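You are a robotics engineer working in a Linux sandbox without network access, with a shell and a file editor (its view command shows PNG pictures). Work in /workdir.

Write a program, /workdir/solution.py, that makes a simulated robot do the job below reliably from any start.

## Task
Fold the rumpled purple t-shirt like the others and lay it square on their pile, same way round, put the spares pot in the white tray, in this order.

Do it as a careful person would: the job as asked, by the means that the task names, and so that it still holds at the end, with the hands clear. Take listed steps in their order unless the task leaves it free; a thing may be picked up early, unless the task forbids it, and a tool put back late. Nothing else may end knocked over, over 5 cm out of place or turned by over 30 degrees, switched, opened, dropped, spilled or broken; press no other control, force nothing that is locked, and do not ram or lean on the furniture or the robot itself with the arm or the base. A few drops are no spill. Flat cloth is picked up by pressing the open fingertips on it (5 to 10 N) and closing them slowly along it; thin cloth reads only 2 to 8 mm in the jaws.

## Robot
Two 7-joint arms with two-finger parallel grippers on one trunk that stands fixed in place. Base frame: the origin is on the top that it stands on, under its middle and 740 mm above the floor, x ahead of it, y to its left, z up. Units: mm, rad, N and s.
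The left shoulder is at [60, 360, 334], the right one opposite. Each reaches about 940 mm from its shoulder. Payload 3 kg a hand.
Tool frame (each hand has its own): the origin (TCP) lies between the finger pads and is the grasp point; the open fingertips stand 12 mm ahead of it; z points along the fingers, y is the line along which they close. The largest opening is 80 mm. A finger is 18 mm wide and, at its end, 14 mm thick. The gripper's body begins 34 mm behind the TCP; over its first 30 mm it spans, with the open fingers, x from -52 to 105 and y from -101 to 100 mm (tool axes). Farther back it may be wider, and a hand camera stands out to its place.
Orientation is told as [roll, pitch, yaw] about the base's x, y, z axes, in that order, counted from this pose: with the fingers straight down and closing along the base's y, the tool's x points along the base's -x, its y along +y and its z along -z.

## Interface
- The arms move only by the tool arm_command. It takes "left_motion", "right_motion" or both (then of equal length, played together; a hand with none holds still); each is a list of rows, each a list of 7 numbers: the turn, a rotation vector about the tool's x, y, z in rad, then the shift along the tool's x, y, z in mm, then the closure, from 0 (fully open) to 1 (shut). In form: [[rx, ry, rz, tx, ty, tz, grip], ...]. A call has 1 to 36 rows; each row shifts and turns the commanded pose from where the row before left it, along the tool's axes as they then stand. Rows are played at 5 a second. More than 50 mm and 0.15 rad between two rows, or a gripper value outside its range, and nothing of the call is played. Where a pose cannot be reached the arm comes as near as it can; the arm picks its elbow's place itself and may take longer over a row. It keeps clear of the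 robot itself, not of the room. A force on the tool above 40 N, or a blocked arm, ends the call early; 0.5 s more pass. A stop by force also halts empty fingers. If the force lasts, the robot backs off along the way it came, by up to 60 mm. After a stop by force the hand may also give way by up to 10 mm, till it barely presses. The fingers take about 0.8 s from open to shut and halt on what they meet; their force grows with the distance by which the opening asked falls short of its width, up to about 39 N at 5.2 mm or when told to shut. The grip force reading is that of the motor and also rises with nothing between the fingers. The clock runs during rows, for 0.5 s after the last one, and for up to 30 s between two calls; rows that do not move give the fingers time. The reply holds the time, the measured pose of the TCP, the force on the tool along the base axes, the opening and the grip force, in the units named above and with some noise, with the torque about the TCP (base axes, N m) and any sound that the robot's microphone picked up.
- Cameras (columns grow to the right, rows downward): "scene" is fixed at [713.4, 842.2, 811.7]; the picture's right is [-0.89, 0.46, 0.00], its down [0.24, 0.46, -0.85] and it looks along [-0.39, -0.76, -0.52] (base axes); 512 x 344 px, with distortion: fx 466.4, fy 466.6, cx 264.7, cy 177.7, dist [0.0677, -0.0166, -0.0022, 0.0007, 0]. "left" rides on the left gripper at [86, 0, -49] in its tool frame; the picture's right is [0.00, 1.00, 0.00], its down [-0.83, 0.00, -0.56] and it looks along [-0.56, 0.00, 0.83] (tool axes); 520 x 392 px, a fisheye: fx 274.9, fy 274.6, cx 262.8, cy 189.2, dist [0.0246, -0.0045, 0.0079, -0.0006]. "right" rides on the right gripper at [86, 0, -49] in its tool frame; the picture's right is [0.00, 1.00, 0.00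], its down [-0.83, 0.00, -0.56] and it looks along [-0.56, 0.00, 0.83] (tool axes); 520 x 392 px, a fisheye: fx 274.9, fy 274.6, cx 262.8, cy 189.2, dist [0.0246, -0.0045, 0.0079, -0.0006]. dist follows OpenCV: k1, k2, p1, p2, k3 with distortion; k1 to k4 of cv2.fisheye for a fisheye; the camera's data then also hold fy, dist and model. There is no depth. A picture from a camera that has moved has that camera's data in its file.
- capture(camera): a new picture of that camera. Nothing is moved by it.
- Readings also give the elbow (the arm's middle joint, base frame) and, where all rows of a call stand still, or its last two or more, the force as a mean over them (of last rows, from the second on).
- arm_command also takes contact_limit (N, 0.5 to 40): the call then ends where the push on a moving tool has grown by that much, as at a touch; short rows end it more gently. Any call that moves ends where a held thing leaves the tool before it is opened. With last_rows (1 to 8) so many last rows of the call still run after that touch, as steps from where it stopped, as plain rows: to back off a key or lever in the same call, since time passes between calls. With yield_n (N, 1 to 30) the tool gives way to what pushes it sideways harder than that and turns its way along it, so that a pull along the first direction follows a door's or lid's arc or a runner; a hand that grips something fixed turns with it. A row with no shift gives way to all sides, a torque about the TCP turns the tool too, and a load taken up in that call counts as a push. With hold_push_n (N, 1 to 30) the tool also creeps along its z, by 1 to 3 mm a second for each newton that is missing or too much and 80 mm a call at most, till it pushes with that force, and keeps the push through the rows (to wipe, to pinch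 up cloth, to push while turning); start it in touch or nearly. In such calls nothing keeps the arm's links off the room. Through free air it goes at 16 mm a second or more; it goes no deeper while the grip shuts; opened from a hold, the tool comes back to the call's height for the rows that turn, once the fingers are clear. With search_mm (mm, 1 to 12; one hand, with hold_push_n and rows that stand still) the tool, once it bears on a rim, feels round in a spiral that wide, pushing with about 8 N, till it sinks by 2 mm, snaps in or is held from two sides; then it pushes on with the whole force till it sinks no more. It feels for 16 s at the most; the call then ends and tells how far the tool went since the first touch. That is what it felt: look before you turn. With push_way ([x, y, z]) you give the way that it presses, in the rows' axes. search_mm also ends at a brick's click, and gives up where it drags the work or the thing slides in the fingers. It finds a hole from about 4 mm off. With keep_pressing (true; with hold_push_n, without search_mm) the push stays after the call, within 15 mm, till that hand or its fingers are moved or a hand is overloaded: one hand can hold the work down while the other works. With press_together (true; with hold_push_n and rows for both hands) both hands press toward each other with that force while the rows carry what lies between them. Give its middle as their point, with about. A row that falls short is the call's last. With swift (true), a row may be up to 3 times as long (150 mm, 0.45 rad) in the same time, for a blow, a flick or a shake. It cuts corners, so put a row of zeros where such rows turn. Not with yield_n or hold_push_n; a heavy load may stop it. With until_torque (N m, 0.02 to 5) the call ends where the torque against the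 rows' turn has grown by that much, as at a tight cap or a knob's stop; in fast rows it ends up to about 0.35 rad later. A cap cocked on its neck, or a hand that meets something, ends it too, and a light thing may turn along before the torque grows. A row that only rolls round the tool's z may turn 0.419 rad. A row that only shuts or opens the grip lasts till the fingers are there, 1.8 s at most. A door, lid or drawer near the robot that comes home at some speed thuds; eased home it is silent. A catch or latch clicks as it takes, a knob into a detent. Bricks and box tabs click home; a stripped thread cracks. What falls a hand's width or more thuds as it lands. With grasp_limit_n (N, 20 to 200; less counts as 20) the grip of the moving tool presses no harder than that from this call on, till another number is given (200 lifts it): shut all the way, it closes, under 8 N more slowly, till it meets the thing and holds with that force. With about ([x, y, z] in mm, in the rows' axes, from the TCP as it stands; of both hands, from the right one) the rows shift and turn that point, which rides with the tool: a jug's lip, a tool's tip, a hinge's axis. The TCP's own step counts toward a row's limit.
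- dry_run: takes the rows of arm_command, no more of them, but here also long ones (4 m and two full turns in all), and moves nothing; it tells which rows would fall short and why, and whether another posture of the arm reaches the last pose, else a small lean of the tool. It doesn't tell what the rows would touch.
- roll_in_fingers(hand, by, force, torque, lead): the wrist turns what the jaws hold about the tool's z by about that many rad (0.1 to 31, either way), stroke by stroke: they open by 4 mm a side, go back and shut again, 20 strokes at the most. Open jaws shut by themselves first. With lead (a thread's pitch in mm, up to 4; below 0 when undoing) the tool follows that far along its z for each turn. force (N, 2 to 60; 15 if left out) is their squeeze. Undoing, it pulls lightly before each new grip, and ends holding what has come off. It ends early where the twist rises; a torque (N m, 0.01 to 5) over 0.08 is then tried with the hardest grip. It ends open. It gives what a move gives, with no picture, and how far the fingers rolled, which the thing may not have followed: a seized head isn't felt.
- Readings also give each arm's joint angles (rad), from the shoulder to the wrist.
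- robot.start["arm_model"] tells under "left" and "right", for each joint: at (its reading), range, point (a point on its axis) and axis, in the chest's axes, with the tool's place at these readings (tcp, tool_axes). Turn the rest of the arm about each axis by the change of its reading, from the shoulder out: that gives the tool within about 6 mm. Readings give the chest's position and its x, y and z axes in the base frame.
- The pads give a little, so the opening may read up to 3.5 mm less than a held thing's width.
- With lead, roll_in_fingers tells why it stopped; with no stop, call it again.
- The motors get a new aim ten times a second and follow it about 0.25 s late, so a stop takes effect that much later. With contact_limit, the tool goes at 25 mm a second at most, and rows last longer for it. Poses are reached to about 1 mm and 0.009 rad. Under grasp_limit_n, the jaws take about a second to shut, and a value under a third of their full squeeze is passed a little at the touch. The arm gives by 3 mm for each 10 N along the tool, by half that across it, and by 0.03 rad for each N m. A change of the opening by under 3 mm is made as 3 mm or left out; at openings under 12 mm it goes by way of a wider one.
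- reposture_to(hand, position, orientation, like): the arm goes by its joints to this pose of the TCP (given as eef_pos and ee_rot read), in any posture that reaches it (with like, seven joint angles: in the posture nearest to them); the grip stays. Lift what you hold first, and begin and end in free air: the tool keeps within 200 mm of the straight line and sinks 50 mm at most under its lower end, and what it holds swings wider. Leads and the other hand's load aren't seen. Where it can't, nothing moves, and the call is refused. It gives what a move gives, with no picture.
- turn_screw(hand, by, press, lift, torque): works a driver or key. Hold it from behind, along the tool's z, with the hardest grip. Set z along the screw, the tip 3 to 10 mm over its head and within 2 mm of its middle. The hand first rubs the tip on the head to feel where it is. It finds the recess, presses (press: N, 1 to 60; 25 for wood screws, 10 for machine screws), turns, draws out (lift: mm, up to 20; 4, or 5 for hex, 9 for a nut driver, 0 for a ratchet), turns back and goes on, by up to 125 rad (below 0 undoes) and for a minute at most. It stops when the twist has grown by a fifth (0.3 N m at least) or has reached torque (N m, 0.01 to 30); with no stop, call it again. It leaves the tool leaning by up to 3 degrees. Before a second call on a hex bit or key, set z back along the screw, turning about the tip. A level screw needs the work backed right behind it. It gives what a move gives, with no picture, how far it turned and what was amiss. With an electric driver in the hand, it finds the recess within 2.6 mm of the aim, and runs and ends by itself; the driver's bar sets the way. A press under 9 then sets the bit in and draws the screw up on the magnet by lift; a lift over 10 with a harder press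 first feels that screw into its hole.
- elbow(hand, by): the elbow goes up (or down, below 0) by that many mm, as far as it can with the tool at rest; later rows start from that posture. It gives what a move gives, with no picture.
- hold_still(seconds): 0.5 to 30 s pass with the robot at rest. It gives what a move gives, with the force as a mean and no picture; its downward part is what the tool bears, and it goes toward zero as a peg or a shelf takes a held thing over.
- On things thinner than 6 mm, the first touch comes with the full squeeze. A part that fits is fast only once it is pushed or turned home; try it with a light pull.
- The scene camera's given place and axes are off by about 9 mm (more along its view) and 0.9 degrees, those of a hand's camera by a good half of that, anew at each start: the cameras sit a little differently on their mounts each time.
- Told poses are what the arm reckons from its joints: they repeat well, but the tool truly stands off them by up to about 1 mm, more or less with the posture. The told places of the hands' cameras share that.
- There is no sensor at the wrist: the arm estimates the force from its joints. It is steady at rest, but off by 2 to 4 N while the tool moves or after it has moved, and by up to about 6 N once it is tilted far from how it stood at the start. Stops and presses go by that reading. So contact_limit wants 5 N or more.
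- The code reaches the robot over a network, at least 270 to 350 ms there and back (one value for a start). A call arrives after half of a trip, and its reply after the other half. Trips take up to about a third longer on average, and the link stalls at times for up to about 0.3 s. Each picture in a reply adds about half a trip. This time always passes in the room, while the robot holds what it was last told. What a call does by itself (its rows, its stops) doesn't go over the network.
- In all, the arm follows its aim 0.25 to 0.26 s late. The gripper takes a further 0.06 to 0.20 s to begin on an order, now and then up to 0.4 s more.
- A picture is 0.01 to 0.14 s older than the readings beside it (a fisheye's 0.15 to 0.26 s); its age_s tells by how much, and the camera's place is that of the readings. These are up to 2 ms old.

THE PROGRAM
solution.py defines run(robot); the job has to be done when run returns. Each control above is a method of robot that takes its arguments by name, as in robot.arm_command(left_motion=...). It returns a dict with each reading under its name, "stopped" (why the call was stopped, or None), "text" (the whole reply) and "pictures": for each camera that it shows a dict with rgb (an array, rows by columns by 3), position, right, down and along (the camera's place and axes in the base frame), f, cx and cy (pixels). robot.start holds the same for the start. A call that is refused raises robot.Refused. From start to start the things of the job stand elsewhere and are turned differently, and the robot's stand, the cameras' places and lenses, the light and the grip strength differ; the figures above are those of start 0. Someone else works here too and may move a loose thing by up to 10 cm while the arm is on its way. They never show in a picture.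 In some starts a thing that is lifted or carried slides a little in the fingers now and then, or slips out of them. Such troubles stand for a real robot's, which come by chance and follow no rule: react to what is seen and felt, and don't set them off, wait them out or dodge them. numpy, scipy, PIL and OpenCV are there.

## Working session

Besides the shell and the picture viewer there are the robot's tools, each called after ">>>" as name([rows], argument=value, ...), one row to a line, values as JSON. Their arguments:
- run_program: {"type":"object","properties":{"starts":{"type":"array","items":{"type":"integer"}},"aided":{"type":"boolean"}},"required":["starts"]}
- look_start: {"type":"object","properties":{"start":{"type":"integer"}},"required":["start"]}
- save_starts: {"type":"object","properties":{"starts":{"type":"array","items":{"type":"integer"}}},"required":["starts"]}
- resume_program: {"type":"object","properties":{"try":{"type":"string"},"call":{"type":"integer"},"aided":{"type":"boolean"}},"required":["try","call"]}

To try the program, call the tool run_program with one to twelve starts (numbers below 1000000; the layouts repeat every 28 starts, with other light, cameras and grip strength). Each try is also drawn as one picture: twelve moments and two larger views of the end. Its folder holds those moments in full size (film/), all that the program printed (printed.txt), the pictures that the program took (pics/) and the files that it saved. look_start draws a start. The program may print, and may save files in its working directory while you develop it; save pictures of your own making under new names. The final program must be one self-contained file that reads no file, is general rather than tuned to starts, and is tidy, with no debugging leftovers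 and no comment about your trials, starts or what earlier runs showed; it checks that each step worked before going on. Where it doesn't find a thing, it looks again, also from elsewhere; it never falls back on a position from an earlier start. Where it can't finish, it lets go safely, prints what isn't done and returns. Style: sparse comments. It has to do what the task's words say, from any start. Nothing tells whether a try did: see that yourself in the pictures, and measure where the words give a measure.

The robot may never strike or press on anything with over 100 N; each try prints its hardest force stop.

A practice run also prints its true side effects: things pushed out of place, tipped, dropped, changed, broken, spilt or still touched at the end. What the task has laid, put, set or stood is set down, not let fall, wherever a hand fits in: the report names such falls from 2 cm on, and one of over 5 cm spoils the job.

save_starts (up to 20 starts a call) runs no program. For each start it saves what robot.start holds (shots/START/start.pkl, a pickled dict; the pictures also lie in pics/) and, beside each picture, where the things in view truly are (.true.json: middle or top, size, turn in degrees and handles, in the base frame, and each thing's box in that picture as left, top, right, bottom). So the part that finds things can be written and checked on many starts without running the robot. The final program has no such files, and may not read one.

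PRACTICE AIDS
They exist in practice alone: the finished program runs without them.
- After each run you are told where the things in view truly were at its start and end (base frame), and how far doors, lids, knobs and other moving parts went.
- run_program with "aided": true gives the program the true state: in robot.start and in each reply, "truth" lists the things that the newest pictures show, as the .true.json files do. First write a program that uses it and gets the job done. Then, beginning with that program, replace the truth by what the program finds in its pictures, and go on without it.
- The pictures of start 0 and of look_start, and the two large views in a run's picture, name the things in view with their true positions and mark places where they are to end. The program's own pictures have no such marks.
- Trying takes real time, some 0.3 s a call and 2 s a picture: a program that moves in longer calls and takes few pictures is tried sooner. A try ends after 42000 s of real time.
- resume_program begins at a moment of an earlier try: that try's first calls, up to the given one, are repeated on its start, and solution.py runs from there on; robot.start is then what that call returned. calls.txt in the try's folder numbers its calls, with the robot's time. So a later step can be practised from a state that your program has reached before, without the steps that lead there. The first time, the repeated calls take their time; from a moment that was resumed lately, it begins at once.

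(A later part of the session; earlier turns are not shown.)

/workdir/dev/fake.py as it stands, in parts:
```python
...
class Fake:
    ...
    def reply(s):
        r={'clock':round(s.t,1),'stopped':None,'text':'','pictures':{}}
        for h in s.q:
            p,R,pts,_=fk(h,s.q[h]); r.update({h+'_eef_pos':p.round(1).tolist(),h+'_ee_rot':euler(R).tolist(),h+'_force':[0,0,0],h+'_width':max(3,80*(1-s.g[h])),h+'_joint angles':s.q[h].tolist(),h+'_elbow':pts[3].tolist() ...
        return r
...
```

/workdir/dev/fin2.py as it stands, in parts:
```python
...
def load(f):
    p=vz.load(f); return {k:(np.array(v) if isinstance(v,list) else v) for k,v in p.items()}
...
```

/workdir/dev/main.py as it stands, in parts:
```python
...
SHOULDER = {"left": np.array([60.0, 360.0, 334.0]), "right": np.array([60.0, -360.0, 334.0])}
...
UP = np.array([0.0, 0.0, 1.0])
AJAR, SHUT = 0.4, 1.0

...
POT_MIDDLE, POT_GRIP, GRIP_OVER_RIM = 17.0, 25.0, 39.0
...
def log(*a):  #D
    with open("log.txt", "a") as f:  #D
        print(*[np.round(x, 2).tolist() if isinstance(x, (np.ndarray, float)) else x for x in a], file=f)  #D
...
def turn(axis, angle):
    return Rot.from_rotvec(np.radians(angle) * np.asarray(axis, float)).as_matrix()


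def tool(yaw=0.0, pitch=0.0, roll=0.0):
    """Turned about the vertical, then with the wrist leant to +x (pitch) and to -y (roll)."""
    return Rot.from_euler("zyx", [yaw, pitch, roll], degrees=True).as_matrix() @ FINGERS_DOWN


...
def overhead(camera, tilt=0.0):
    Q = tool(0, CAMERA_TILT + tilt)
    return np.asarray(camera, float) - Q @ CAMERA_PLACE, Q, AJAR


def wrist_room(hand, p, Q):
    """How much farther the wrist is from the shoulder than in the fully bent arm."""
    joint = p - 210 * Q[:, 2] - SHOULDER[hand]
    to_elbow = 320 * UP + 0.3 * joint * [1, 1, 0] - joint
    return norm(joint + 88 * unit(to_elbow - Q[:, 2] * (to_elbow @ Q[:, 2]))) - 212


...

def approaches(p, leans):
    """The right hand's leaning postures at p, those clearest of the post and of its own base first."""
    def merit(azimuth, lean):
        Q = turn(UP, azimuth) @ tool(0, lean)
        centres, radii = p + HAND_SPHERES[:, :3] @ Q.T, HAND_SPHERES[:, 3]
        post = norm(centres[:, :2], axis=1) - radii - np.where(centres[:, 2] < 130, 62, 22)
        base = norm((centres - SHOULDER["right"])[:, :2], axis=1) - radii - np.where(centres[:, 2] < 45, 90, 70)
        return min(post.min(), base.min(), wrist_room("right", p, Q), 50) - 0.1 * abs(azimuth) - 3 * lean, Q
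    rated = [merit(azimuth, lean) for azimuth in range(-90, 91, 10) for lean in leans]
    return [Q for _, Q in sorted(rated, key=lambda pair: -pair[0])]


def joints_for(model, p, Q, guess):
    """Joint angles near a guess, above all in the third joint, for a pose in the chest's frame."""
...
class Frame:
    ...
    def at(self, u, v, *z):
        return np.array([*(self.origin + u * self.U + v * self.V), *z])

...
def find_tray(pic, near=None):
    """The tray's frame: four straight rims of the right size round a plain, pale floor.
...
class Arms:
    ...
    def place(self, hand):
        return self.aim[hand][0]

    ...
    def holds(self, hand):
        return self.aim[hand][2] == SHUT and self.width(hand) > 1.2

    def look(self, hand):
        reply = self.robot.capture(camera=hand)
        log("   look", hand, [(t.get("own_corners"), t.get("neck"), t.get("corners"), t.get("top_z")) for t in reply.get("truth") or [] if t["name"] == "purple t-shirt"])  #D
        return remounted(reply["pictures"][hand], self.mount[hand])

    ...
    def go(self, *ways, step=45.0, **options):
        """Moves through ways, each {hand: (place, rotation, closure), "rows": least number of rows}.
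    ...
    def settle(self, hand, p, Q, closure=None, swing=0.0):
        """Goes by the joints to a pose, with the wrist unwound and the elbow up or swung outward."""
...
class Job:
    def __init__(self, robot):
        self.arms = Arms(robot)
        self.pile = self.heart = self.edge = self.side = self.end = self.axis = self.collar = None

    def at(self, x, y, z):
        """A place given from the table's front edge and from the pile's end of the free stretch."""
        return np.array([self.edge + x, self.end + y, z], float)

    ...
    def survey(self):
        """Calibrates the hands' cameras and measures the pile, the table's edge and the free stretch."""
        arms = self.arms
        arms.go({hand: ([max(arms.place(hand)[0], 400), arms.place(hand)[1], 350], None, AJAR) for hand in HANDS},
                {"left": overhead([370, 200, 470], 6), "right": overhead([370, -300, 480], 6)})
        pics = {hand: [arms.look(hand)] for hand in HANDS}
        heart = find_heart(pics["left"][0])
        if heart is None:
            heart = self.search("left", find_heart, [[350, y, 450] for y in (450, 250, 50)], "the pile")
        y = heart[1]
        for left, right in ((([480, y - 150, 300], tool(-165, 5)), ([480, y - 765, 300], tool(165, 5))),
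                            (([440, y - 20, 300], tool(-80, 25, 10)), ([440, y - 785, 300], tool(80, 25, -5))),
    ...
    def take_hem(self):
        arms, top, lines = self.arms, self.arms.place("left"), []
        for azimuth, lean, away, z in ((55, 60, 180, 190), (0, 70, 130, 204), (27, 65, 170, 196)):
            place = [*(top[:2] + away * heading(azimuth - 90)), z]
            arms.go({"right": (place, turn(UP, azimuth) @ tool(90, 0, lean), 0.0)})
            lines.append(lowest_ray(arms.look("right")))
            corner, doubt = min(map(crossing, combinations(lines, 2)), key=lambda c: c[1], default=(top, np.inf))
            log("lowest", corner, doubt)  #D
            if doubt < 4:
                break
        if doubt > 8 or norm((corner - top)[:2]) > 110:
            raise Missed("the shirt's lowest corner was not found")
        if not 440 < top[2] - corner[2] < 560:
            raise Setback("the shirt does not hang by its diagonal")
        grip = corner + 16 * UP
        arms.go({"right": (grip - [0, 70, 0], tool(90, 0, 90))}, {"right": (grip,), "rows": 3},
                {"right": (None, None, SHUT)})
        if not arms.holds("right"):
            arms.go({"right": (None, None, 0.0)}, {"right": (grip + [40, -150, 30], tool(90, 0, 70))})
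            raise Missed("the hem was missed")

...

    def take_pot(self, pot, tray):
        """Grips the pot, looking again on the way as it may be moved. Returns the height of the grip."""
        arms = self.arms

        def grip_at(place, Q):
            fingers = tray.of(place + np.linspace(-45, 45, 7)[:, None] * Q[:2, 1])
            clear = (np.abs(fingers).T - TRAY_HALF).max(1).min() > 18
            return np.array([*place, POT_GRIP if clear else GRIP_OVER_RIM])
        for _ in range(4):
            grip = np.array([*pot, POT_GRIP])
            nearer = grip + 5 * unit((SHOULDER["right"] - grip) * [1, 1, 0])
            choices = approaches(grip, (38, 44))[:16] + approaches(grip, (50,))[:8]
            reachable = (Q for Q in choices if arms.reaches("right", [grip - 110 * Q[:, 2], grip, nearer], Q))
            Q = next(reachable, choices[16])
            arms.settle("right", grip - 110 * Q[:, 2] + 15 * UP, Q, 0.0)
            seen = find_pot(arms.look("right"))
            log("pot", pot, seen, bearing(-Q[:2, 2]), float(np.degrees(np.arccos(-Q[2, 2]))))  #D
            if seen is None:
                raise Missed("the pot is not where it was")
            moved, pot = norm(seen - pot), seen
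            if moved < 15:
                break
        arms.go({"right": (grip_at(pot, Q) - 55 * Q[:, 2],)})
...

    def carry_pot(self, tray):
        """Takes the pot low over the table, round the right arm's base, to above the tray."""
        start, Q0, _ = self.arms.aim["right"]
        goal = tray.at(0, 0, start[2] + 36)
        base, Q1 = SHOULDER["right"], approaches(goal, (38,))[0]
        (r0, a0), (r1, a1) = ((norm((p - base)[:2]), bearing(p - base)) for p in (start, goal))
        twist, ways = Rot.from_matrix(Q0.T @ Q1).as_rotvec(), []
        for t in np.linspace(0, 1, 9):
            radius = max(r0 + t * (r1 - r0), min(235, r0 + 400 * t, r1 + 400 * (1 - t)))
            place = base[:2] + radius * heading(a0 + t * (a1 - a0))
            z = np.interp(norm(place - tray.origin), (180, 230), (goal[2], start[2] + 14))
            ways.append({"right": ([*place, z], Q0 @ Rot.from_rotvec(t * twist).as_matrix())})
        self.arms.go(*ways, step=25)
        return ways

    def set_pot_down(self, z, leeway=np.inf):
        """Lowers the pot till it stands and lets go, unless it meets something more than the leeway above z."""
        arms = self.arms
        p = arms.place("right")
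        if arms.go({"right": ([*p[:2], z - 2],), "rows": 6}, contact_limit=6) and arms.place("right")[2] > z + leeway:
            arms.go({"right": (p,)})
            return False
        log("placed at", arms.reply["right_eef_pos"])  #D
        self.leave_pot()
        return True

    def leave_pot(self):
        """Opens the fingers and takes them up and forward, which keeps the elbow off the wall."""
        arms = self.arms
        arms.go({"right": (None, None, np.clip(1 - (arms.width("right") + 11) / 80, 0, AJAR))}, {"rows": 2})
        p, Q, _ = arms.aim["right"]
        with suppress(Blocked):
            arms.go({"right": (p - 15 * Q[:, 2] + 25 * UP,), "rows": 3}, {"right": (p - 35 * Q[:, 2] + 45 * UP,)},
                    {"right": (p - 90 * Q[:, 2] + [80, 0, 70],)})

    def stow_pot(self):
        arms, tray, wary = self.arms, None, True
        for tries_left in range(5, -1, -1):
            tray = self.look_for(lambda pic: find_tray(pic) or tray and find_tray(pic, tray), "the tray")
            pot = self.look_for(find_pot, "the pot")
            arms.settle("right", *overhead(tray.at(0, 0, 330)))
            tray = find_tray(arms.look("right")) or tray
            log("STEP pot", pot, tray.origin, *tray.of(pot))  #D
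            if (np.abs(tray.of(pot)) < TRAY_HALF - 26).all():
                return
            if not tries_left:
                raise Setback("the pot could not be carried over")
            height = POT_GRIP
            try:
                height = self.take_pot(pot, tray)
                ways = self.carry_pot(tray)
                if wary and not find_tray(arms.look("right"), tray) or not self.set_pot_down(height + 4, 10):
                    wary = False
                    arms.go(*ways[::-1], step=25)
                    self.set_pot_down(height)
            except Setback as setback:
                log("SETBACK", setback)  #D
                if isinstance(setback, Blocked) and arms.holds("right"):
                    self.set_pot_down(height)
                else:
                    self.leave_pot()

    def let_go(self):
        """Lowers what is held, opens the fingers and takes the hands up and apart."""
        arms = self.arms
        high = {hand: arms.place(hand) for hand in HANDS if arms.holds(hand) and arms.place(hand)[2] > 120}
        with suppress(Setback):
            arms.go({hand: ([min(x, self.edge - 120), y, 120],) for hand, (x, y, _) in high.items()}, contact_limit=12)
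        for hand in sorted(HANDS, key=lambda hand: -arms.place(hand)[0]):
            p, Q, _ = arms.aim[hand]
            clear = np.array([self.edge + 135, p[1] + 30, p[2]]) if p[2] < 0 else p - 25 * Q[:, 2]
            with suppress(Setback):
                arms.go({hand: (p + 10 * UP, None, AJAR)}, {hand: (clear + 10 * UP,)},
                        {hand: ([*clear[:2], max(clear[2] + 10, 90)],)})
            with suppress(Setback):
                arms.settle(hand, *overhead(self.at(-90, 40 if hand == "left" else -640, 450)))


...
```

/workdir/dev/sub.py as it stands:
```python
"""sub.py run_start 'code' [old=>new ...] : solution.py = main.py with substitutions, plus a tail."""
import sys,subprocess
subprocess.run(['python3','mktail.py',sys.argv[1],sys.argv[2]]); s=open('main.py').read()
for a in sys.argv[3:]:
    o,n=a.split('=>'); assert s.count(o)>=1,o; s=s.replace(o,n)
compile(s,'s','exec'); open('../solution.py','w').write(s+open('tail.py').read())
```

```bash
cd /workdir; python3 - <<'Q'
import glob,json,re,pickle,numpy as np
L={}
for d in glob.glob('shots/*'):
    n=int(d.split('/')[1]); 
    for f in glob.glob(d+'/**/*.true.json',recursive=True):
        j=json.load(open(f)); j=j if isinstance(j,list) else j.get('things',j)
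        for t in j:
            if t['name'] in('spares pot','order tray'): L.setdefault(n%28,{})[t['name']]=np.round((t.get('centre') or t.get('middle') or t.get('top'))[:2]).tolist()
for k in sorted(L): print(k,L[k])
print()
for d in sorted(glob.glob('runs/0[4-9]*_start*')):
    try: t=open(d+'/log.txt').read()
    except: continue
    P=[eval(x) for x in re.findall(r"\npot (?:seen |close |at )?(\[.*?\])",t)]
    n=int(d.split('start')[1])%28
    if P and n in L and 'spares pot' in L[n]:
        o=np.array(L[n]['spares pot']); far=[p for p in P if 20<np.linalg.norm(p-o)<125]
        if far: print(d,o,np.round(far[0]),'moved',round(np.linalg.norm(far[0]-o)),np.round(far[0]-o))
Q
grep -n "log(" dev/main.py | tail -12
```

```text
0 {'spares pot': [40.0, -150.0], 'order tray': [315.0, -341.0]}
1 {'spares pot': [131.0, -145.0], 'order tray': [295.0, -222.0]}
2 {'spares pot': [52.0, -177.0], 'order tray': [277.0, -146.0]}
3 {'spares pot': [64.0, -194.0], 'order tray': [256.0, -355.0]}
4 {'spares pot': [251.0, -412.0], 'order tray': [132.0, -645.0]}
5 {'spares pot': [168.0, -218.0], 'order tray': [343.0, -257.0]}
6 {'spares pot': [201.0, -173.0], 'order tray': [340.0, -311.0]}
7 {'spares pot': [137.0, -615.0], 'order tray': [338.0, -449.0]}
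8 {'spares pot': [166.0, -131.0], 'order tray': [312.0, -290.0]}
9 {'spares pot': [95.0, -211.0], 'order tray': [231.0, -282.0]}
10 {'spares pot': [104.0, -170.0], 'order tray': [342.0, -178.0]}
11 {'spares pot': [147.0, -187.0], 'order tray': [281.0, -292.0]}
12 {'spares pot': [48.0, -167.0], 'order tray': [300.0, -258.0]}
13 {'spares pot': [120.0, -233.0], 'order tray': [307.0, -194.0]}
14 {'spares pot': [153.0, -620.0], 'order tray': [336.0, -552.0]}
15 {'spares pot': [168.0, -202.0], 'order tray': [316.0, -244.0]}
16 {'spares pot': [86.0, -82.0], 'order tray': [394.0, -273.0]}
17 {'spares pot': [139.0, -145.0], 'order tray': [302.0, -216.0]}
18 {'spares pot': [118.0, -141.0], 'order tray': [335.0, -316.0]}
19 {'spares pot': [112.0, -581.0], 'order tray': [286.0, -548.0]}
20 {'spares pot': [288.0, -369.0], 'order tray': [178.0, -149.0]}
21 {'spares pot': [104.0, -213.0], 'order tray': [321.0, -135.0]}
22 {'spares pot': [54.0, -631.0], 'order tray': [228.0, -585.0]}
23 {'spares pot': [146.0, -230.0], 'order tray': [189.0, -124.0]}
24 {'spares pot': [211.0, -659.0], 'order tray': [289.0, -513.0]}
25 {'spares pot': [48.0, -115.0], 'order tray': [289.0, -287.0]}
26 {'spares pot': [143.0, -218.0], 'order tray': [268.0, -215.0]}
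27 {'spares pot': [245.0, -368.0], 'order tray': [205.0, -147.0]}

runs/041_start14 [ 153. -620.] [ 181. -617.] moved 28 [28.  3.]
runs/047_start62 [ 201. -173.] [ 157. -215.] moved 61 [-44. -42.]
runs/047_start77 [ 104. -213.] [ 152. -263.] moved 69 [ 48. -50.]
runs/055_start60 [ 251. -412.] [ 271. -487.] moved 77 [ 20. -75.]
runs/057_start79 [ 146. -230.] [  79. -219.] moved 68 [-67.  11.]
runs/070_start120 [ 166. -131.] [ 230. -149.] moved 67 [ 64. -18.]
runs/070_start123 [ 147. -187.] [ 167. -183.] moved 20 [20.  4.]
runs/070_start124 [  48. -167.] [  74. -152.] moved 30 [26. 15.]
runs/070_start125 [ 120. -233.] [ 176. -250.] moved 58 [ 56. -17.]
runs/070_start127 [ 168. -202.] [ 223. -166.] moved 65 [55. 36.]
runs/071_start23 [ 146. -230.] [ 104. -115.] moved 122 [-42. 115.]
runs/071_start26 [ 143. -218.] [ 178. -272.] moved 64 [ 35. -54.]
runs/071_start9 [  95. -211.] [ 152. -286.] moved 94 [ 57. -75.]
runs/084_start149 [  95. -211.] [ 204. -159.] moved 121 [109.  52.]
runs/087_start156 [ 86. -82.] [ 169. -101.] moved 86 [ 83. -19.]
runs/087_start158 [ 118. -141.] [151. -93.] moved 58 [33. 48.]
runs/094_start210 [ 153. -620.] [ 234. -616.] moved 81 [81.  4.]
runs/094_start213 [ 139. -145.] [ 100. -192.] moved 61 [-39. -47.]
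921:        log("packet", packet.origin, "length", packet.of(self.collar)[0] + SLIP, "extent", u.min(), u.max(), "sides", [(round(v[np.abs(u - k) < 10].min()), round(v[np.abs(u - k) < 10].max())) for k in np.arange(20, u.max() - 10, 35)])  #D
967:        log("hang lead", lead, "rise", rise, "corner", corner, "short", short, "spread", spread)  #D
987:        log("final", pile.origin, pile.U, float(length), float(width), "from", self.pile.origin, "heart", float(pile.of(heart)[1]))  #D
998:                log("STEP", step.__name__)  #D
1003:                    log("MISSED")  #D
1036:            log("pot", pot, seen, bearing(-Q[:2, 2]), float(np.degrees(np.arccos(-Q[2, 2]))))  #D
1044:        log("pot close", seen)  #D
1076:        log("placed at", arms.reply["right_eef_pos"])  #D
1096:            log("STEP pot", pot, tray.origin, *tray.of(pot))  #D
1110:                log("SETBACK", setback)  #D
1142:            log("RESULT done", name)  #D
1144:            log("RESULT FAILED", name, setback)  #D
```

View /workdir/runs/097_start221/pics/144_right.png

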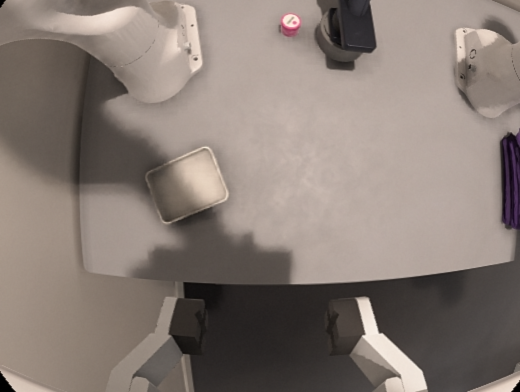

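View /workdir/runs/097_start221/pics/000_scene.png

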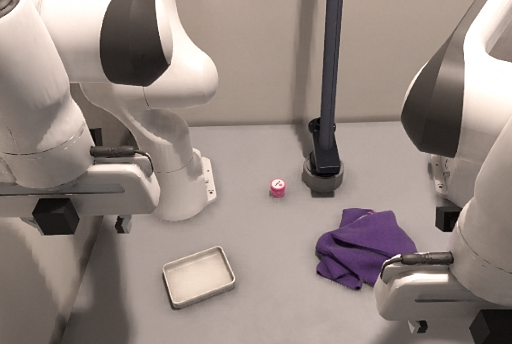

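```bash
cd /workdir/dev; python3 - <<'Q'
s=open('main.py').read()
s=s.replace('''def approaches(p, leans):
    """The right hand's leaning postures at p, those clearest of the post and of its own base first."""''','''def approaches(hand, p, leans):
    """A hand's leaning postures at p, those best in reach and clearest of the post and the right arm's base first."""''')
s=s.replace('''        return min(post.min(), base.min(), wrist_room("right", p, Q), 50) - 0.1 * abs(azimuth) - 3 * lean, Q''','''        room = wrist_room(hand, p, Q)
        return min(post.min(), base.min(), room, 470 - room, 50) - 0.1 * abs(azimuth) - 3 * lean, Q''')
s=s.replace('approaches(grip, (38, 44))[:16] + approaches(grip, (50,))[:8]','approaches("right", grip, (38, 44))[:16] + approaches("right", grip, (50,))[:8]').replace('approaches(goal, (38,))','approaches("right", goal, (38,))')
open('main.py','w').write(s)
Q
python3 sub.py 097_start221 '
def first(hand, grip):
    nearer = grip + 5 * unit((SHOULDER["right"] - grip) * [1, 1, 0])
    for k, Q in enumerate(approaches(hand, grip, (38, 44))[:16] + approaches(hand, grip, (50,))[:8]):
        if arms.reaches(hand, [grip - 110 * Q[:, 2], grip, nearer], Q):
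            return "%2d:%3.0f/%2.0f" % (k, bearing(-Q[:2, 2]), np.degrees(np.arccos(-Q[2, 2])))
    return "    -    "
def chart(hand):
    log(hand, "y", *["%9d" % y for y in YS])
    for x in range(-50, 191, 40):
        log("%7d" % x, *[first(hand, np.array([x, y, POT_GRIP], float)) if np.hypot(x, y) > 75 and np.hypot(x - 50, y + 360) > 105 else "    #    " for y in YS])
YS = range(-290, -49, 40)
chart("right")
arms.settle("right", *overhead(job.at(-60, -800, 420)))
arms.settle("left", *overhead([330, -120, 420]), swing=0.5)
chart("left")
'
```

```text
(no output)
```

>>> resume_program(try="097_start221", call=116)

```text
start 221: the program ran to its end; ended at 534 s after 629 calls; force stops 0; side effects: none; picture: runs/100_start221/film.png
truly, at the start (base frame, mm): purple t-shirt middle [225.0, 71.0, 22.0], its own corners (two of the hem, then the upper outer ends) [[275.0, 96.0, 3.0], [221.0, 65.0, 2.0], [190.0, 132.0, 1.0], [272.0, -42.0, 2.0]], the middle of its top edge [180.0, 35.0, 2.0], 22% lying open; spares pot middle [48.0, -115.0, 17.0], turned -36.0 degrees; order tray top [289.0, -287.0, 4.0], turned 112.0 degrees; white tray middle [289.0, -287.0, 11.0], turned 112.0 degrees
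truly, at the end (base frame, mm): purple t-shirt middle [282.0, 485.0, 55.0], its own corners (two of the hem, then the upper outer ends) [[187.0, 446.0, 48.0], [200.0, 525.0, 59.0], [240.0, 423.0, 66.0], [248.0, 551.0, 59.0]], the middle of its top edge [168.0, 475.0, 43.0], 26% lying open; spares pot middle [-17.0, -101.0, 17.0], turned -36.0 degrees; order tray top [289.0, -287.0, 4.0], turned 112.0 degrees; white tray middle [289.0, -287.0, 11.0], turned 112.0 degrees
```

```bash
cd /workdir; cut -c1-300 runs/100_start221/log.txt | tail -n +2
```

```text
right y      -290      -250      -210      -170      -130       -90       -50
    -50     -         -      3: 60/38  1: 30/38     -         -         #    
    -10     #         -      0: 70/38  1: 40/38 16:-10/50     -         #    
     30     #         -      0: 80/38  0: 60/38  0: -0/38  0:-20/38     #    
     70     #         -      0: 60/44  0: 30/38  0: -0/38  0: -0/38  0: 10/38
    110     #         -      0: 50/44  0: 30/38  0: 10/38  0: 10/38  0: 30/38
    150     -     13: 10/44  0: 50/38  0: 20/38  0: -0/38  0: -0/38  0: 30/38
    190  0: 10/44  0: 40/38  0: 20/38  0: -0/38  0: -0/38  0: -0/38  0: -0/38
  r settle t=404.8 [454.7, -429.3, 331.0] q [-0.1, -0.1, -0.1, 2.1, -0.1, 1.7, -0.1] dev 0.06 None
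  l settle t=407.3 [372.8, -120.5, 331.4] q [0.4, 0.4, 0.5, 1.7, 0.3, 1.6, 0.9] dev 0.03 None
  l n=1 t=408.4 [373.9, -119.5, 331.2] off [0.0, 0.5, -0.09] w 47.9 F [-4.4, -0.3, -1.7] q [0.4, 0.4, 0.5, 1.7, 0.3, 1.6, 0.9]
left y      -290      -250      -210      -170      -130       -90       -50
    -50     -         -         -      2: 30/38     -         -         #    
    -10     #         -      0: 60/38  8: 40/38  8:-10/38  7:-40/44     #    
     30     #         -      0: 70/38  5: 60/38  5:-10/38  0:-20/38     #    
     70     #         -      0: 50/38  2: 20/38  0:-10/38  0: -0/38  0: 10/38
    110     #         -      0: 40/38  0: 10/38  0: -0/38  0: 10/38  0: 30/38
    150     -     10: 20/44  0: 20/38  0: -0/38  0: -0/38  0: -0/38  0: 30/38
    190  1:-10/38  0: 10/38  0: -0/38  0: -0/38  0: -0/38  0: -0/38  0: -0/38
```

```bash
cd /workdir/dev; python3 sub.py 097_start221 '
def first(hand, grip):
    out = []
    for leans in ((0,), (12,), (25,)):
        out.append("  -   ")
        for k, Q in enumerate(approaches(hand, grip, leans)[:7]):
            if arms.reaches(hand, [grip - 110 * Q[:, 2], grip], Q):
                out[-1] = "%d:%4.0f" % (k, bearing(Q[:2, 0]))
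                break
    return " ".join(out)
P = [(-50, -290), (-50, -250), (-50, -210), (-50, -170), (-50, -130), (-50, -90), (-17, -101), (-10, -250), (30, -235), (70, -230), (110, -245), (150, -275)]
arms.settle("right", *overhead(job.at(-60, -800, 420)))
for swing in (0.5, 1.0):
    arms.settle("left", *overhead([260, -150, 380]), swing=swing)
    for p in P:
        log(p, first("left", np.array([*p, POT_GRIP], float)))
'
```

```text
(no output)
```

>>> resume_program(try="097_start221", call=116)

```text
start 221: the program ran to its end; ended at 486 s after 502 calls; force stops 0; side effects: none; picture: runs/101_start221/film.png
truly, at the start (base frame, mm): purple t-shirt middle [225.0, 71.0, 22.0], its own corners (two of the hem, then the upper outer ends) [[275.0, 96.0, 3.0], [221.0, 65.0, 2.0], [190.0, 132.0, 1.0], [272.0, -42.0, 2.0]], the middle of its top edge [180.0, 35.0, 2.0], 22% lying open; spares pot middle [48.0, -115.0, 17.0], turned -36.0 degrees; order tray top [289.0, -287.0, 4.0], turned 112.0 degrees; white tray middle [289.0, -287.0, 11.0], turned 112.0 degrees
truly, at the end (base frame, mm): purple t-shirt middle [282.0, 485.0, 55.0], its own corners (two of the hem, then the upper outer ends) [[187.0, 446.0, 48.0], [200.0, 525.0, 59.0], [240.0, 423.0, 66.0], [248.0, 551.0, 59.0]], the middle of its top edge [168.0, 475.0, 43.0], 26% lying open; spares pot middle [-17.0, -101.0, 17.0], turned -36.0 degrees; order tray top [289.0, -287.0, 4.0], turned 112.0 degrees; white tray middle [289.0, -287.0, 11.0], turned 112.0 degrees
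```

```bash
cd /workdir; cut -c1-300 runs/101_start221/log.txt | tail -n +2
```

```text
  r settle t=285.5 [454.7, -429.6, 331.3] q [-0.1, -0.1, -0.0, 2.1, -0.1, 1.7, -0.1] dev 0.05 None
  l settle t=288.3 [303.2, -149.6, 291.3] q [0.5, 0.3, 0.5, 1.8, 0.4, 1.4, 0.9] dev 0.0 None
  l n=1 t=289.4 [303.7, -149.2, 291.4] off [-0.2, 0.8, 0.11] w 47.9 F [-2.6, -1.2, 0.4] q [0.5, 0.3, 0.5, 1.8, 0.4, 1.4, 0.9]
(-50, -290)   -      -      -   
(-50, -250)   -      -      -   
(-50, -210)   -      -      -   
(-50, -170)   -      -    6:-160
(-50, -130)   -      -      -   
(-50, -90)   -      -      -   
(-17, -101)   -      -    3: 150
(-10, -250)   -      -      -   
(30, -235)   -      -      -   
(70, -230)   -      -      -   
(110, -245)   -      -      -   
(150, -275)   -      -      -   
  l settle t=388.4 [303.9, -149.5, 291.4] q [0.1, 0.5, 1.0, 1.8, 0.2, 1.3, 1.0] dev 0.03 None
(-50, -290)   -      -      -   
(-50, -250)   -      -      -   
(-50, -210)   -      -      -   
(-50, -170)   -      -    6:-160
(-50, -130)   -      -      -   
(-50, -90)   -      -      -   
(-17, -101)   -      -    3: 150
(-10, -250)   -      -      -   
(30, -235)   -      -      -   
(70, -230)   -      -      -   
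(110, -245)   -      -      -   
(150, -275)   -      -      -   
```

```bash
cd /workdir/dev; python3 - <<'Q'
s=open('main.py').read()
s=s.replace('''def approaches(hand, p, leans):
    """A hand's leaning postures at p, those best in reach and clearest of the post and the right arm's base first."""''','''def approaches(p, leans, elbow=ELBOW_UP):
    """The right hand's leaning postures at p, those clearest of the post and of its own base first."""''')
s=s.replace('''        room = wrist_room(hand, p, Q)
        return min(post.min(), base.min(), room, 470 - room, 50) - 0.1 * abs(azimuth) - 3 * lean, Q''','''        return min(post.min(), base.min(), wrist_room("right", p, Q, elbow), 50) - 0.1 * abs(azimuth) - 3 * lean, Q''')
s=s.replace('approaches("right", ','approaches(')
s=s.replace('def wrist_room(hand, p, Q):','def wrist_room(hand, p, Q, elbow=ELBOW_UP):').replace('to_elbow = 320 * UP + 0.3','to_elbow = elbow + 0.3')
s=s.replace('''AJAR, SHUT = 0.4, 1.0''','''ELBOW_UP, ELBOW_FORWARD = np.array([0.0, 0.0, 320.0]), np.array([250.0, 0.0, 200.0])
AJAR, SHUT = 0.4, 1.0''')
open('main.py','w').write(s)
Q
python3 sub.py 097_start221 '
def first(grip):
    nearer = grip + 5 * unit((SHOULDER["right"] - grip) * [1, 1, 0])
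    out = []
    for leans in ((15,), (27,), (38,), (50,)):
        out.append("  -   ")
        for k, Q in enumerate(approaches(grip, leans, ELBOW_FORWARD)[:6]):
            if arms.reaches("right", [grip - 110 * Q[:, 2], grip, nearer], Q):
                out[-1] = "%d:%4.0f" % (k, bearing(-Q[:2, 2]))
                break
    return " ".join(out)
P = [(-50, -290), (-50, -250), (-50, -210), (-50, -170), (-50, -130), (-50, -90), (-17, -101), (-10, -130), (-10, -250), (30, -235), (70, -230), (110, -245), (150, -275)]
arms.settle("right", [150, -150, 150], turn(UP, -10) @ tool(0, 38), swing=1.1)
for p in P:
    log(p, first(np.array([*p, POT_GRIP], float)))
'
```

```text
(no output)
```

>>> resume_program(try="097_start221", call=116)

```text
start 221: the program ran to its end; ended at 284 s after 1 calls; force stops 0; side effects: none; picture: runs/102_start221/film.png
truly, at the start (base frame, mm): purple t-shirt middle [225.0, 71.0, 22.0], its own corners (two of the hem, then the upper outer ends) [[275.0, 96.0, 3.0], [221.0, 65.0, 2.0], [190.0, 132.0, 1.0], [272.0, -42.0, 2.0]], the middle of its top edge [180.0, 35.0, 2.0], 22% lying open; spares pot middle [48.0, -115.0, 17.0], turned -36.0 degrees; order tray top [289.0, -287.0, 4.0], turned 112.0 degrees; white tray middle [289.0, -287.0, 11.0], turned 112.0 degrees
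truly, at the end (base frame, mm): purple t-shirt middle [282.0, 485.0, 55.0], its own corners (two of the hem, then the upper outer ends) [[187.0, 446.0, 48.0], [200.0, 525.0, 59.0], [240.0, 423.0, 66.0], [248.0, 551.0, 59.0]], the middle of its top edge [168.0, 475.0, 43.0], 26% lying open; spares pot middle [-17.0, -101.0, 17.0], turned -36.0 degrees; order tray top [289.0, -287.0, 4.0], turned 112.0 degrees; white tray middle [289.0, -287.0, 11.0], turned 112.0 degrees; folded purple t-shirt middle [275.0, 485.0, 31.0], turned 91.0 degrees; folded purple t-shirt middle [265.0, 481.0, 10.0], turned 89.0 degrees
```

```bash
cd /workdir; cut -c1-300 runs/102_start221/log.txt | tail -n +2
```

```text
Traceback (most recent call last):
  File "solution.py", line 1176, in run
    arms.settle("right", [150, -150, 150], turn(UP, -10) @ tool(0, 38), swing=1.1)
    ~~~~~~~~~~~^^^^^^^^^^^^^^^^^^^^^^^^^^^^^^^^^^^^^^^^^^^^^^^^^^^^^^^^^^^^^^^^^^^
  File "solution.py", line 574, in settle
    raise Setback(f"a pose is out of reach ({refusal})") from None
<run_path>.Setback: a pose is out of reach (it found no way there; nothing moved)
```

```bash
cd /workdir/dev; cat > sw.py <<'Q'
import types,numpy as np,kin
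M=types.ModuleType('m'); exec(open('main.py').read(),M.__dict__)
def like(p,Q,swing,hand='right'):
    side,p=-1,np.array(p,float)
    base=-side*np.arctan2(*(p-210*Q[:,2]-M.SHOULDER[hand])[1::-1]); roll=side*np.arctan2(-Q[0,1],Q[1,1])
    guess=[base-swing,swing/2,swing,2.1,-swing/2,1.3,base+roll-2*np.pi*(roll>1.8)]
    q=M.joints_for(kin.M[hand],p-kin.CH,Q,guess); a,R,pts,_=kin.fk(hand,q)
    print(p,swing,q.round(2),'err %.1f'%np.linalg.norm(a-p),'elbow',pts[3].round(),'wrist',pts[5].round())
for s in (0,.5,1.1,1.5): like([150,-150,150],M.turn(M.UP,-10)@M.tool(0,38),s)
for s in (0,.5,1.1,1.5): like([-17,-101,25],M.turn(M.UP,-40)@M.tool(0,38),s)
for s in (0,.5,1.1,1.5): like([35,-145,112],M.turn(M.UP,-40)@M.tool(0,38),s)
for s in (0,.5,1.1,1.5): like([-17,-101,25],M.turn(M.UP,-50)@M.tool(0,20),s)
print(kin.M['right']['range'])
Q
python3 sw.py
```

```text
[ 150. -150.  150.] 0 [ 0.35 -0.4   0.51  2.99  0.81  1.14  0.36] err 2.8 elbow [  -8. -342.  653.] wrist [ 209. -189.  364.]
[ 150. -150.  150.] 0.5 [ 0.2  -0.45  0.68  2.99  0.88  1.19  0.32] err 0.8 elbow [ -29. -325.  646.] wrist [ 207. -187.  365.]
[ 150. -150.  150.] 1.1 [-1.34  1.68  1.41  2.95 -1.1   1.5   1.79] err 0.1 elbow [ 210. -646.  287.] wrist [ 275. -259.  301.]
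[ 150. -150.  150.] 1.5 [-1.32  1.33  1.51  2.99 -0.9   1.21  1.63] err 0.0 elbow [ 217. -638.  404.] wrist [ 264. -259.  310.]
[ -17. -101.   25.] 0 [ 1.69  0.2   0.02  2.94  2.42  0.67 -0.01] err 0.0 elbow [  41. -216.  627.] wrist [  28. -137.  242.]
[ -17. -101.   25.] 0.5 [ 1.13  0.25  0.51  2.92  2.44  0.58 -0.15] err 0.0 elbow [  87. -210.  623.] wrist [  36. -129.  242.]
[ -17. -101.   25.] 1.1 [ 0.45  0.84  0.51  2.99 -0.63 -0.53  2.03] err 35.5 elbow [ 297. -201.  493.] wrist [  96. -221.  156.]
[ -17. -101.   25.] 1.5 [ 0.45  0.84  0.52  2.99 -0.62 -0.53  2.03] err 35.5 elbow [ 297. -201.  493.] wrist [  96. -221.  156.]
[  35. -145.  112.] 0 [ 2.56 -0.71 -1.45  2.99  2.6  -0.11 -0.83] err 1.1 elbow [ 270. -401.  581.] wrist [ 138. -146.  313.]
[  35. -145.  112.] 0.5 [-0.56  0.7   1.55  2.95  2.81 -0.11 -1.16] err 0.8 elbow [ 277. -399.  575.] wrist [ 164. -147.  296.]
[  35. -145.  112.] 1.1 [-0.8   1.1   0.76  2.99 -1.4   0.35  2.03] err 84.0 elbow [ 316. -542.  424.] wrist [ 190. -273.  167.]
[  35. -145.  112.] 1.5 [-0.81  1.11  0.77  2.99 -1.41  0.36  2.03] err 83.9 elbow [ 314. -546.  421.] wrist [ 191. -272.  168.]
[ -17. -101.   25.] 0 [ 1.92  0.23 -0.    2.8   2.65  0.25  0.15] err 0.0 elbow [   8. -216.  622.] wrist [ -34. -101.  249.]
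[ -17. -101.   25.] 0.5 [ 1.45  0.26  0.37  2.77  2.81  0.2  -0.15] err 0.1 elbow [  50. -201.  619.] wrist [-14. -84. 249.]
[ -17. -101.   25.] 1.1 [ 0.69  0.67  1.09  2.99  0.79 -0.53  1.73] err 26.4 elbow [ 187. -160.  559.] wrist [ -27. -175.  231.]
[ -17. -101.   25.] 1.5 [ 0.68  0.67  1.1   2.99  0.79 -0.53  1.73] err 26.3 elbow [ 188. -161.  559.] wrist [ -27. -175.  231.]
[[-2.86234, 2.86234], [-1.72788, 1.72788], [-2.86234, 2.86234], [0.10472, 3.03687], [-2.86234, 2.86234], [-0.57596, 3.12414], [-3.64774, 2.07694]]
```

```bash
cd /workdir/dev; python3 - <<'Q'
s=open('main.py').read()
s=s.replace('''def approaches(p, leans, elbow=ELBOW_UP):
    """The right hand's leaning postures at p, those clearest of the post and of its own base first."""''','''def approaches(hand, p, leans):
    """A hand's leaning postures at p, those best in reach and clearest of the post and the right arm's base first."""''')
s=s.replace('''        return min(post.min(), base.min(), wrist_room("right", p, Q, elbow), 50) - 0.1 * abs(azimuth) - 3 * lean, Q''','''        room = wrist_room(hand, p, Q)
        return min(post.min(), base.min(), room, 470 - room, 50) - 0.1 * abs(azimuth) - 3 * lean, Q''')
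s=s.replace('def wrist_room(hand, p, Q, elbow=ELBOW_UP):','def wrist_room(hand, p, Q):').replace('to_elbow = elbow + 0.3','to_elbow = 320 * UP + 0.3')
s=s.replace('''ELBOW_UP, ELBOW_FORWARD = np.array([0.0, 0.0, 320.0]), np.array([250.0, 0.0, 200.0])
''','')
a=s.index('    def take_pot('); b=s.index('    def stow_pot(')
part=s[a:b]
part=part.replace('SHOULDER["right"]','@BASE@').replace('{"right":','{hand:').replace('"right"','hand').replace('@BASE@','SHOULDER["right"]')
part=part.replace('def take_pot(self, ','def take_pot(self, hand, ').replace('def carry_pot(self, ','def carry_pot(self, hand, ').replace('def set_pot_down(self, ','def set_pot_down(self, hand, ').replace('def leave_pot(self)','def leave_pot(self, hand)').replace('self.leave_pot()','self.leave_pot(hand)')
part=part.replace('approaches(grip','approaches(hand, grip').replace('approaches(goal','approaches(hand, goal').replace('arms.reply["right_eef_pos"]','arms.place(hand)')
part=part.replace('15 * UP, Q, 0.0)','15 * UP, Q, 0.0, swing=0.5 * (hand == "left"))')
s=s[:a]+part+s[b:]
a=s.index('            height = POT_GRIP\n'); b=s.index('    def let_go(')
s=s[:a]+'''            if pot[0] < 25 and pot[1] > -150:  # only the left hand fits in beside the post
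                arms.settle("right", *overhead(self.at(-60, -800, 420)))
                arms.settle("left", *overhead([330, -120, 420]), swing=0.5)
                wary = self.move_pot("left", pot, tray, wary)
                arms.settle("left", *overhead(self.at(-111, -100, 420)))
            else:
                wary = self.move_pot("right", pot, tray, wary)

'''+s[b:]
s=s.replace('''    def stow_pot(self):
''','''    def move_pot(self, hand, pot, tray):
        """One attempt. If the tray seems to have gone meanwhile, the pot is first taken back."""
        arms, height = self.arms, POT_GRIP
        try:
            height = self.take_pot(hand, pot, tray)
            ways = self.carry_pot(hand, tray)
            if self.wary and not find_tray(arms.look(hand), tray) or not self.set_pot_down(hand, height + 4, 10):
                self.wary = False
                arms.go(*ways[::-1], step=25)
                self.set_pot_down(hand, height)
        except Setback as setback:
            log("SETBACK", setback)  #D
            if isinstance(setback, Blocked) and arms.holds(hand):
                self.set_pot_down(hand, height)
            else:
                self.leave_pot(hand)

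    def stow_pot(self):
''').replace('wary = self.move_pot("left", pot, tray, wary)','self.move_pot("left", pot, tray)').replace('wary = self.move_pot("right", pot, tray, wary)','self.move_pot("right", pot, tray)').replace('arms, tray, wary = self.arms, None, True','arms, tray = self.arms, None')
s=s.replace('''self.axis = self.collar = None
''','''self.axis = self.collar = None
        self.wary = True
''')
open('main.py','w').write(s)
Q
sed -n '/def look_for/,/def let_go/p' main.py; python3 sub.py 097_start221 'job.stow_pot()'
```

```text
    def look_for(self, find, what):
        spots = [(-111, -640, 420), (-171, -520, 480), (-171, -780, 480), (-91, -760, 380)]
        return self.search("right", find, [self.at(*spot) for spot in spots], what)

    def take_pot(self, hand, pot, tray):
        """Grips the pot, looking again on the way as it may be moved. Returns the height of the grip."""
        arms = self.arms

        def grip_at(place, Q):
            fingers = tray.of(place + np.linspace(-45, 45, 7)[:, None] * Q[:2, 1])
            clear = (np.abs(fingers).T - TRAY_HALF).max(1).min() > 18
            return np.array([*place, POT_GRIP if clear else GRIP_OVER_RIM])
        for _ in range(4):
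            grip = np.array([*pot, POT_GRIP])
            nearer = grip + 5 * unit((SHOULDER["right"] - grip) * [1, 1, 0])
            choices = approaches(hand, grip, (38, 44))[:16] + approaches(hand, grip, (50,))[:8]
            reachable = (Q for Q in choices if arms.reaches(hand, [grip - 110 * Q[:, 2], grip, nearer], Q))
            Q = next(reachable, choices[16])
            arms.settle(hand, grip - 110 * Q[:, 2] + 15 * UP, Q, 0.0, swing=0.5 * (hand == "left"))
            seen = find_pot(arms.look(hand))
            log("pot", pot, seen, bearing(-Q[:2, 2]), float(np.degrees(np.arccos(-Q[2, 2]))))  #D
            if seen is None:
                raise Missed("the pot is not where it was")
            moved, pot = norm(seen - pot), seen
            if moved < 15:
                break
        arms.go({hand: (grip_at(pot, Q) - 55 * Q[:, 2],)})
        seen = find_pot(arms.look(hand))
        log("pot close", seen)  #D
        if seen is None or norm(seen - pot) > 12:
            raise Missed("the pot is not where it was")
        if arms.go({hand: (grip_at(seen, Q),), "rows": 4}, contact_limit=10):
            raise Missed("something is in the way of the pot")
        arms.go({hand: (None, None, SHUT)}, {"rows": 2}, grasp_limit_n=20)
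        if not 28 < arms.width(hand) < 42:
            raise Missed("the pot was missed")
        return arms.place(hand)[2]

    def carry_pot(self, hand, tray):
        """Takes the pot low over the table, round the right arm's base, to above the tray."""
        start, Q0, _ = self.arms.aim[hand]
        goal = tray.at(0, 0, start[2] + 36)
        base, Q1 = SHOULDER["right"], approaches(hand, goal, (38,))[0]
        (r0, a0), (r1, a1) = ((norm((p - base)[:2]), bearing(p - base)) for p in (start, goal))
        twist, ways = Rot.from_matrix(Q0.T @ Q1).as_rotvec(), []
        for t in np.linspace(0, 1, 9):
            radius = max(r0 + t * (r1 - r0), min(235, r0 + 400 * t, r1 + 400 * (1 - t)))
            place = base[:2] + radius * heading(a0 + t * (a1 - a0))
            z = np.interp(norm(place - tray.origin), (180, 230), (goal[2], start[2] + 14))
            ways.append({hand: ([*place, z], Q0 @ Rot.from_rotvec(t * twist).as_matrix())})
        self.arms.go(*ways, step=25)
        return ways

    def set_pot_down(self, hand, z, leeway=np.inf):
        """Lowers the pot till it stands and lets go, unless it meets something more than the leeway above z."""
        arms = self.arms
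        p = arms.place(hand)
        if arms.go({hand: ([*p[:2], z - 2],), "rows": 6}, contact_limit=6) and arms.place(hand)[2] > z + leeway:
            arms.go({hand: (p,)})
            return False
        log("placed at", arms.place(hand))  #D
        self.leave_pot(hand)
        return True

    def leave_pot(self, hand):
        """Opens the fingers and takes them up and forward, which keeps the elbow off the wall."""
        arms = self.arms
        arms.go({hand: (None, None, np.clip(1 - (arms.width(hand) + 11) / 80, 0, AJAR))}, {"rows": 2})
        p, Q, _ = arms.aim[hand]
        with suppress(Blocked):
            arms.go({hand: (p - 15 * Q[:, 2] + 25 * UP,), "rows": 3}, {hand: (p - 35 * Q[:, 2] + 45 * UP,)},
                    {hand: (p - 90 * Q[:, 2] + [80, 0, 70],)})

    def move_pot(self, hand, pot, tray):
        """One attempt. If the tray seems to have gone meanwhile, the pot is first taken back."""
        arms, height = self.arms, POT_GRIP
        try:
            height = self.take_pot(hand, pot, tray)
            ways = self.carry_pot(hand, tray)
            if self.wary and not find_tray(arms.look(hand), tray) or not self.set_pot_down(hand, height + 4, 10):
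                self.wary = False
                arms.go(*ways[::-1], step=25)
                self.set_pot_down(hand, height)
        except Setback as setback:
            log("SETBACK", setback)  #D
            if isinstance(setback, Blocked) and arms.holds(hand):
                self.set_pot_down(hand, height)
            else:
                self.leave_pot(hand)

    def stow_pot(self):
        arms, tray = self.arms, None
        for tries_left in range(5, -1, -1):
            tray = self.look_for(lambda pic: find_tray(pic) or tray and find_tray(pic, tray), "the tray")
            pot = self.look_for(find_pot, "the pot")
            arms.settle("right", *overhead(tray.at(0, 0, 330)))
            tray = find_tray(arms.look("right")) or tray
            log("STEP pot", pot, tray.origin, *tray.of(pot))  #D
            if (np.abs(tray.of(pot)) < TRAY_HALF - 26).all():
                return
            if not tries_left:
                raise Setback("the pot could not be carried over")
            if pot[0] < 25 and pot[1] > -150:  # only the left hand fits in beside the post
                arms.settle("right", *overhead(self.at(-60, -800, 420)))
                arms.settle("left", *overhead([330, -120, 420]), swing=0.5)
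                self.move_pot("left", pot, tray)
                arms.settle("left", *overhead(self.at(-111, -100, 420)))
            else:
                self.move_pot("right", pot, tray)

    def let_go(self):
```

>>> resume_program(try="097_start221", call=116)

```text
start 221: the program ran to its end; ended at 437 s after 104 calls; force stops 0; side effects: none; picture: runs/103_start221/film.png
truly, at the start (base frame, mm): purple t-shirt middle [225.0, 71.0, 22.0], its own corners (two of the hem, then the upper outer ends) [[275.0, 96.0, 3.0], [221.0, 65.0, 2.0], [190.0, 132.0, 1.0], [272.0, -42.0, 2.0]], the middle of its top edge [180.0, 35.0, 2.0], 22% lying open; spares pot middle [48.0, -115.0, 17.0], turned -36.0 degrees; order tray top [289.0, -287.0, 4.0], turned 112.0 degrees; white tray middle [289.0, -287.0, 11.0], turned 112.0 degrees
truly, at the end (base frame, mm): purple t-shirt middle [282.0, 485.0, 55.0], its own corners (two of the hem, then the upper outer ends) [[187.0, 446.0, 48.0], [200.0, 525.0, 59.0], [240.0, 423.0, 66.0], [248.0, 551.0, 59.0]], the middle of its top edge [168.0, 475.0, 43.0], 26% lying open; spares pot middle [-17.0, -101.0, 17.0], turned -36.0 degrees; order tray top [289.0, -287.0, 4.0], turned 112.0 degrees; white tray middle [289.0, -287.0, 11.0], turned 112.0 degrees; folded purple t-shirt middle [275.0, 485.0, 31.0], turned 91.0 degrees; folded purple t-shirt middle [265.0, 481.0, 10.0], turned 89.0 degrees
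```

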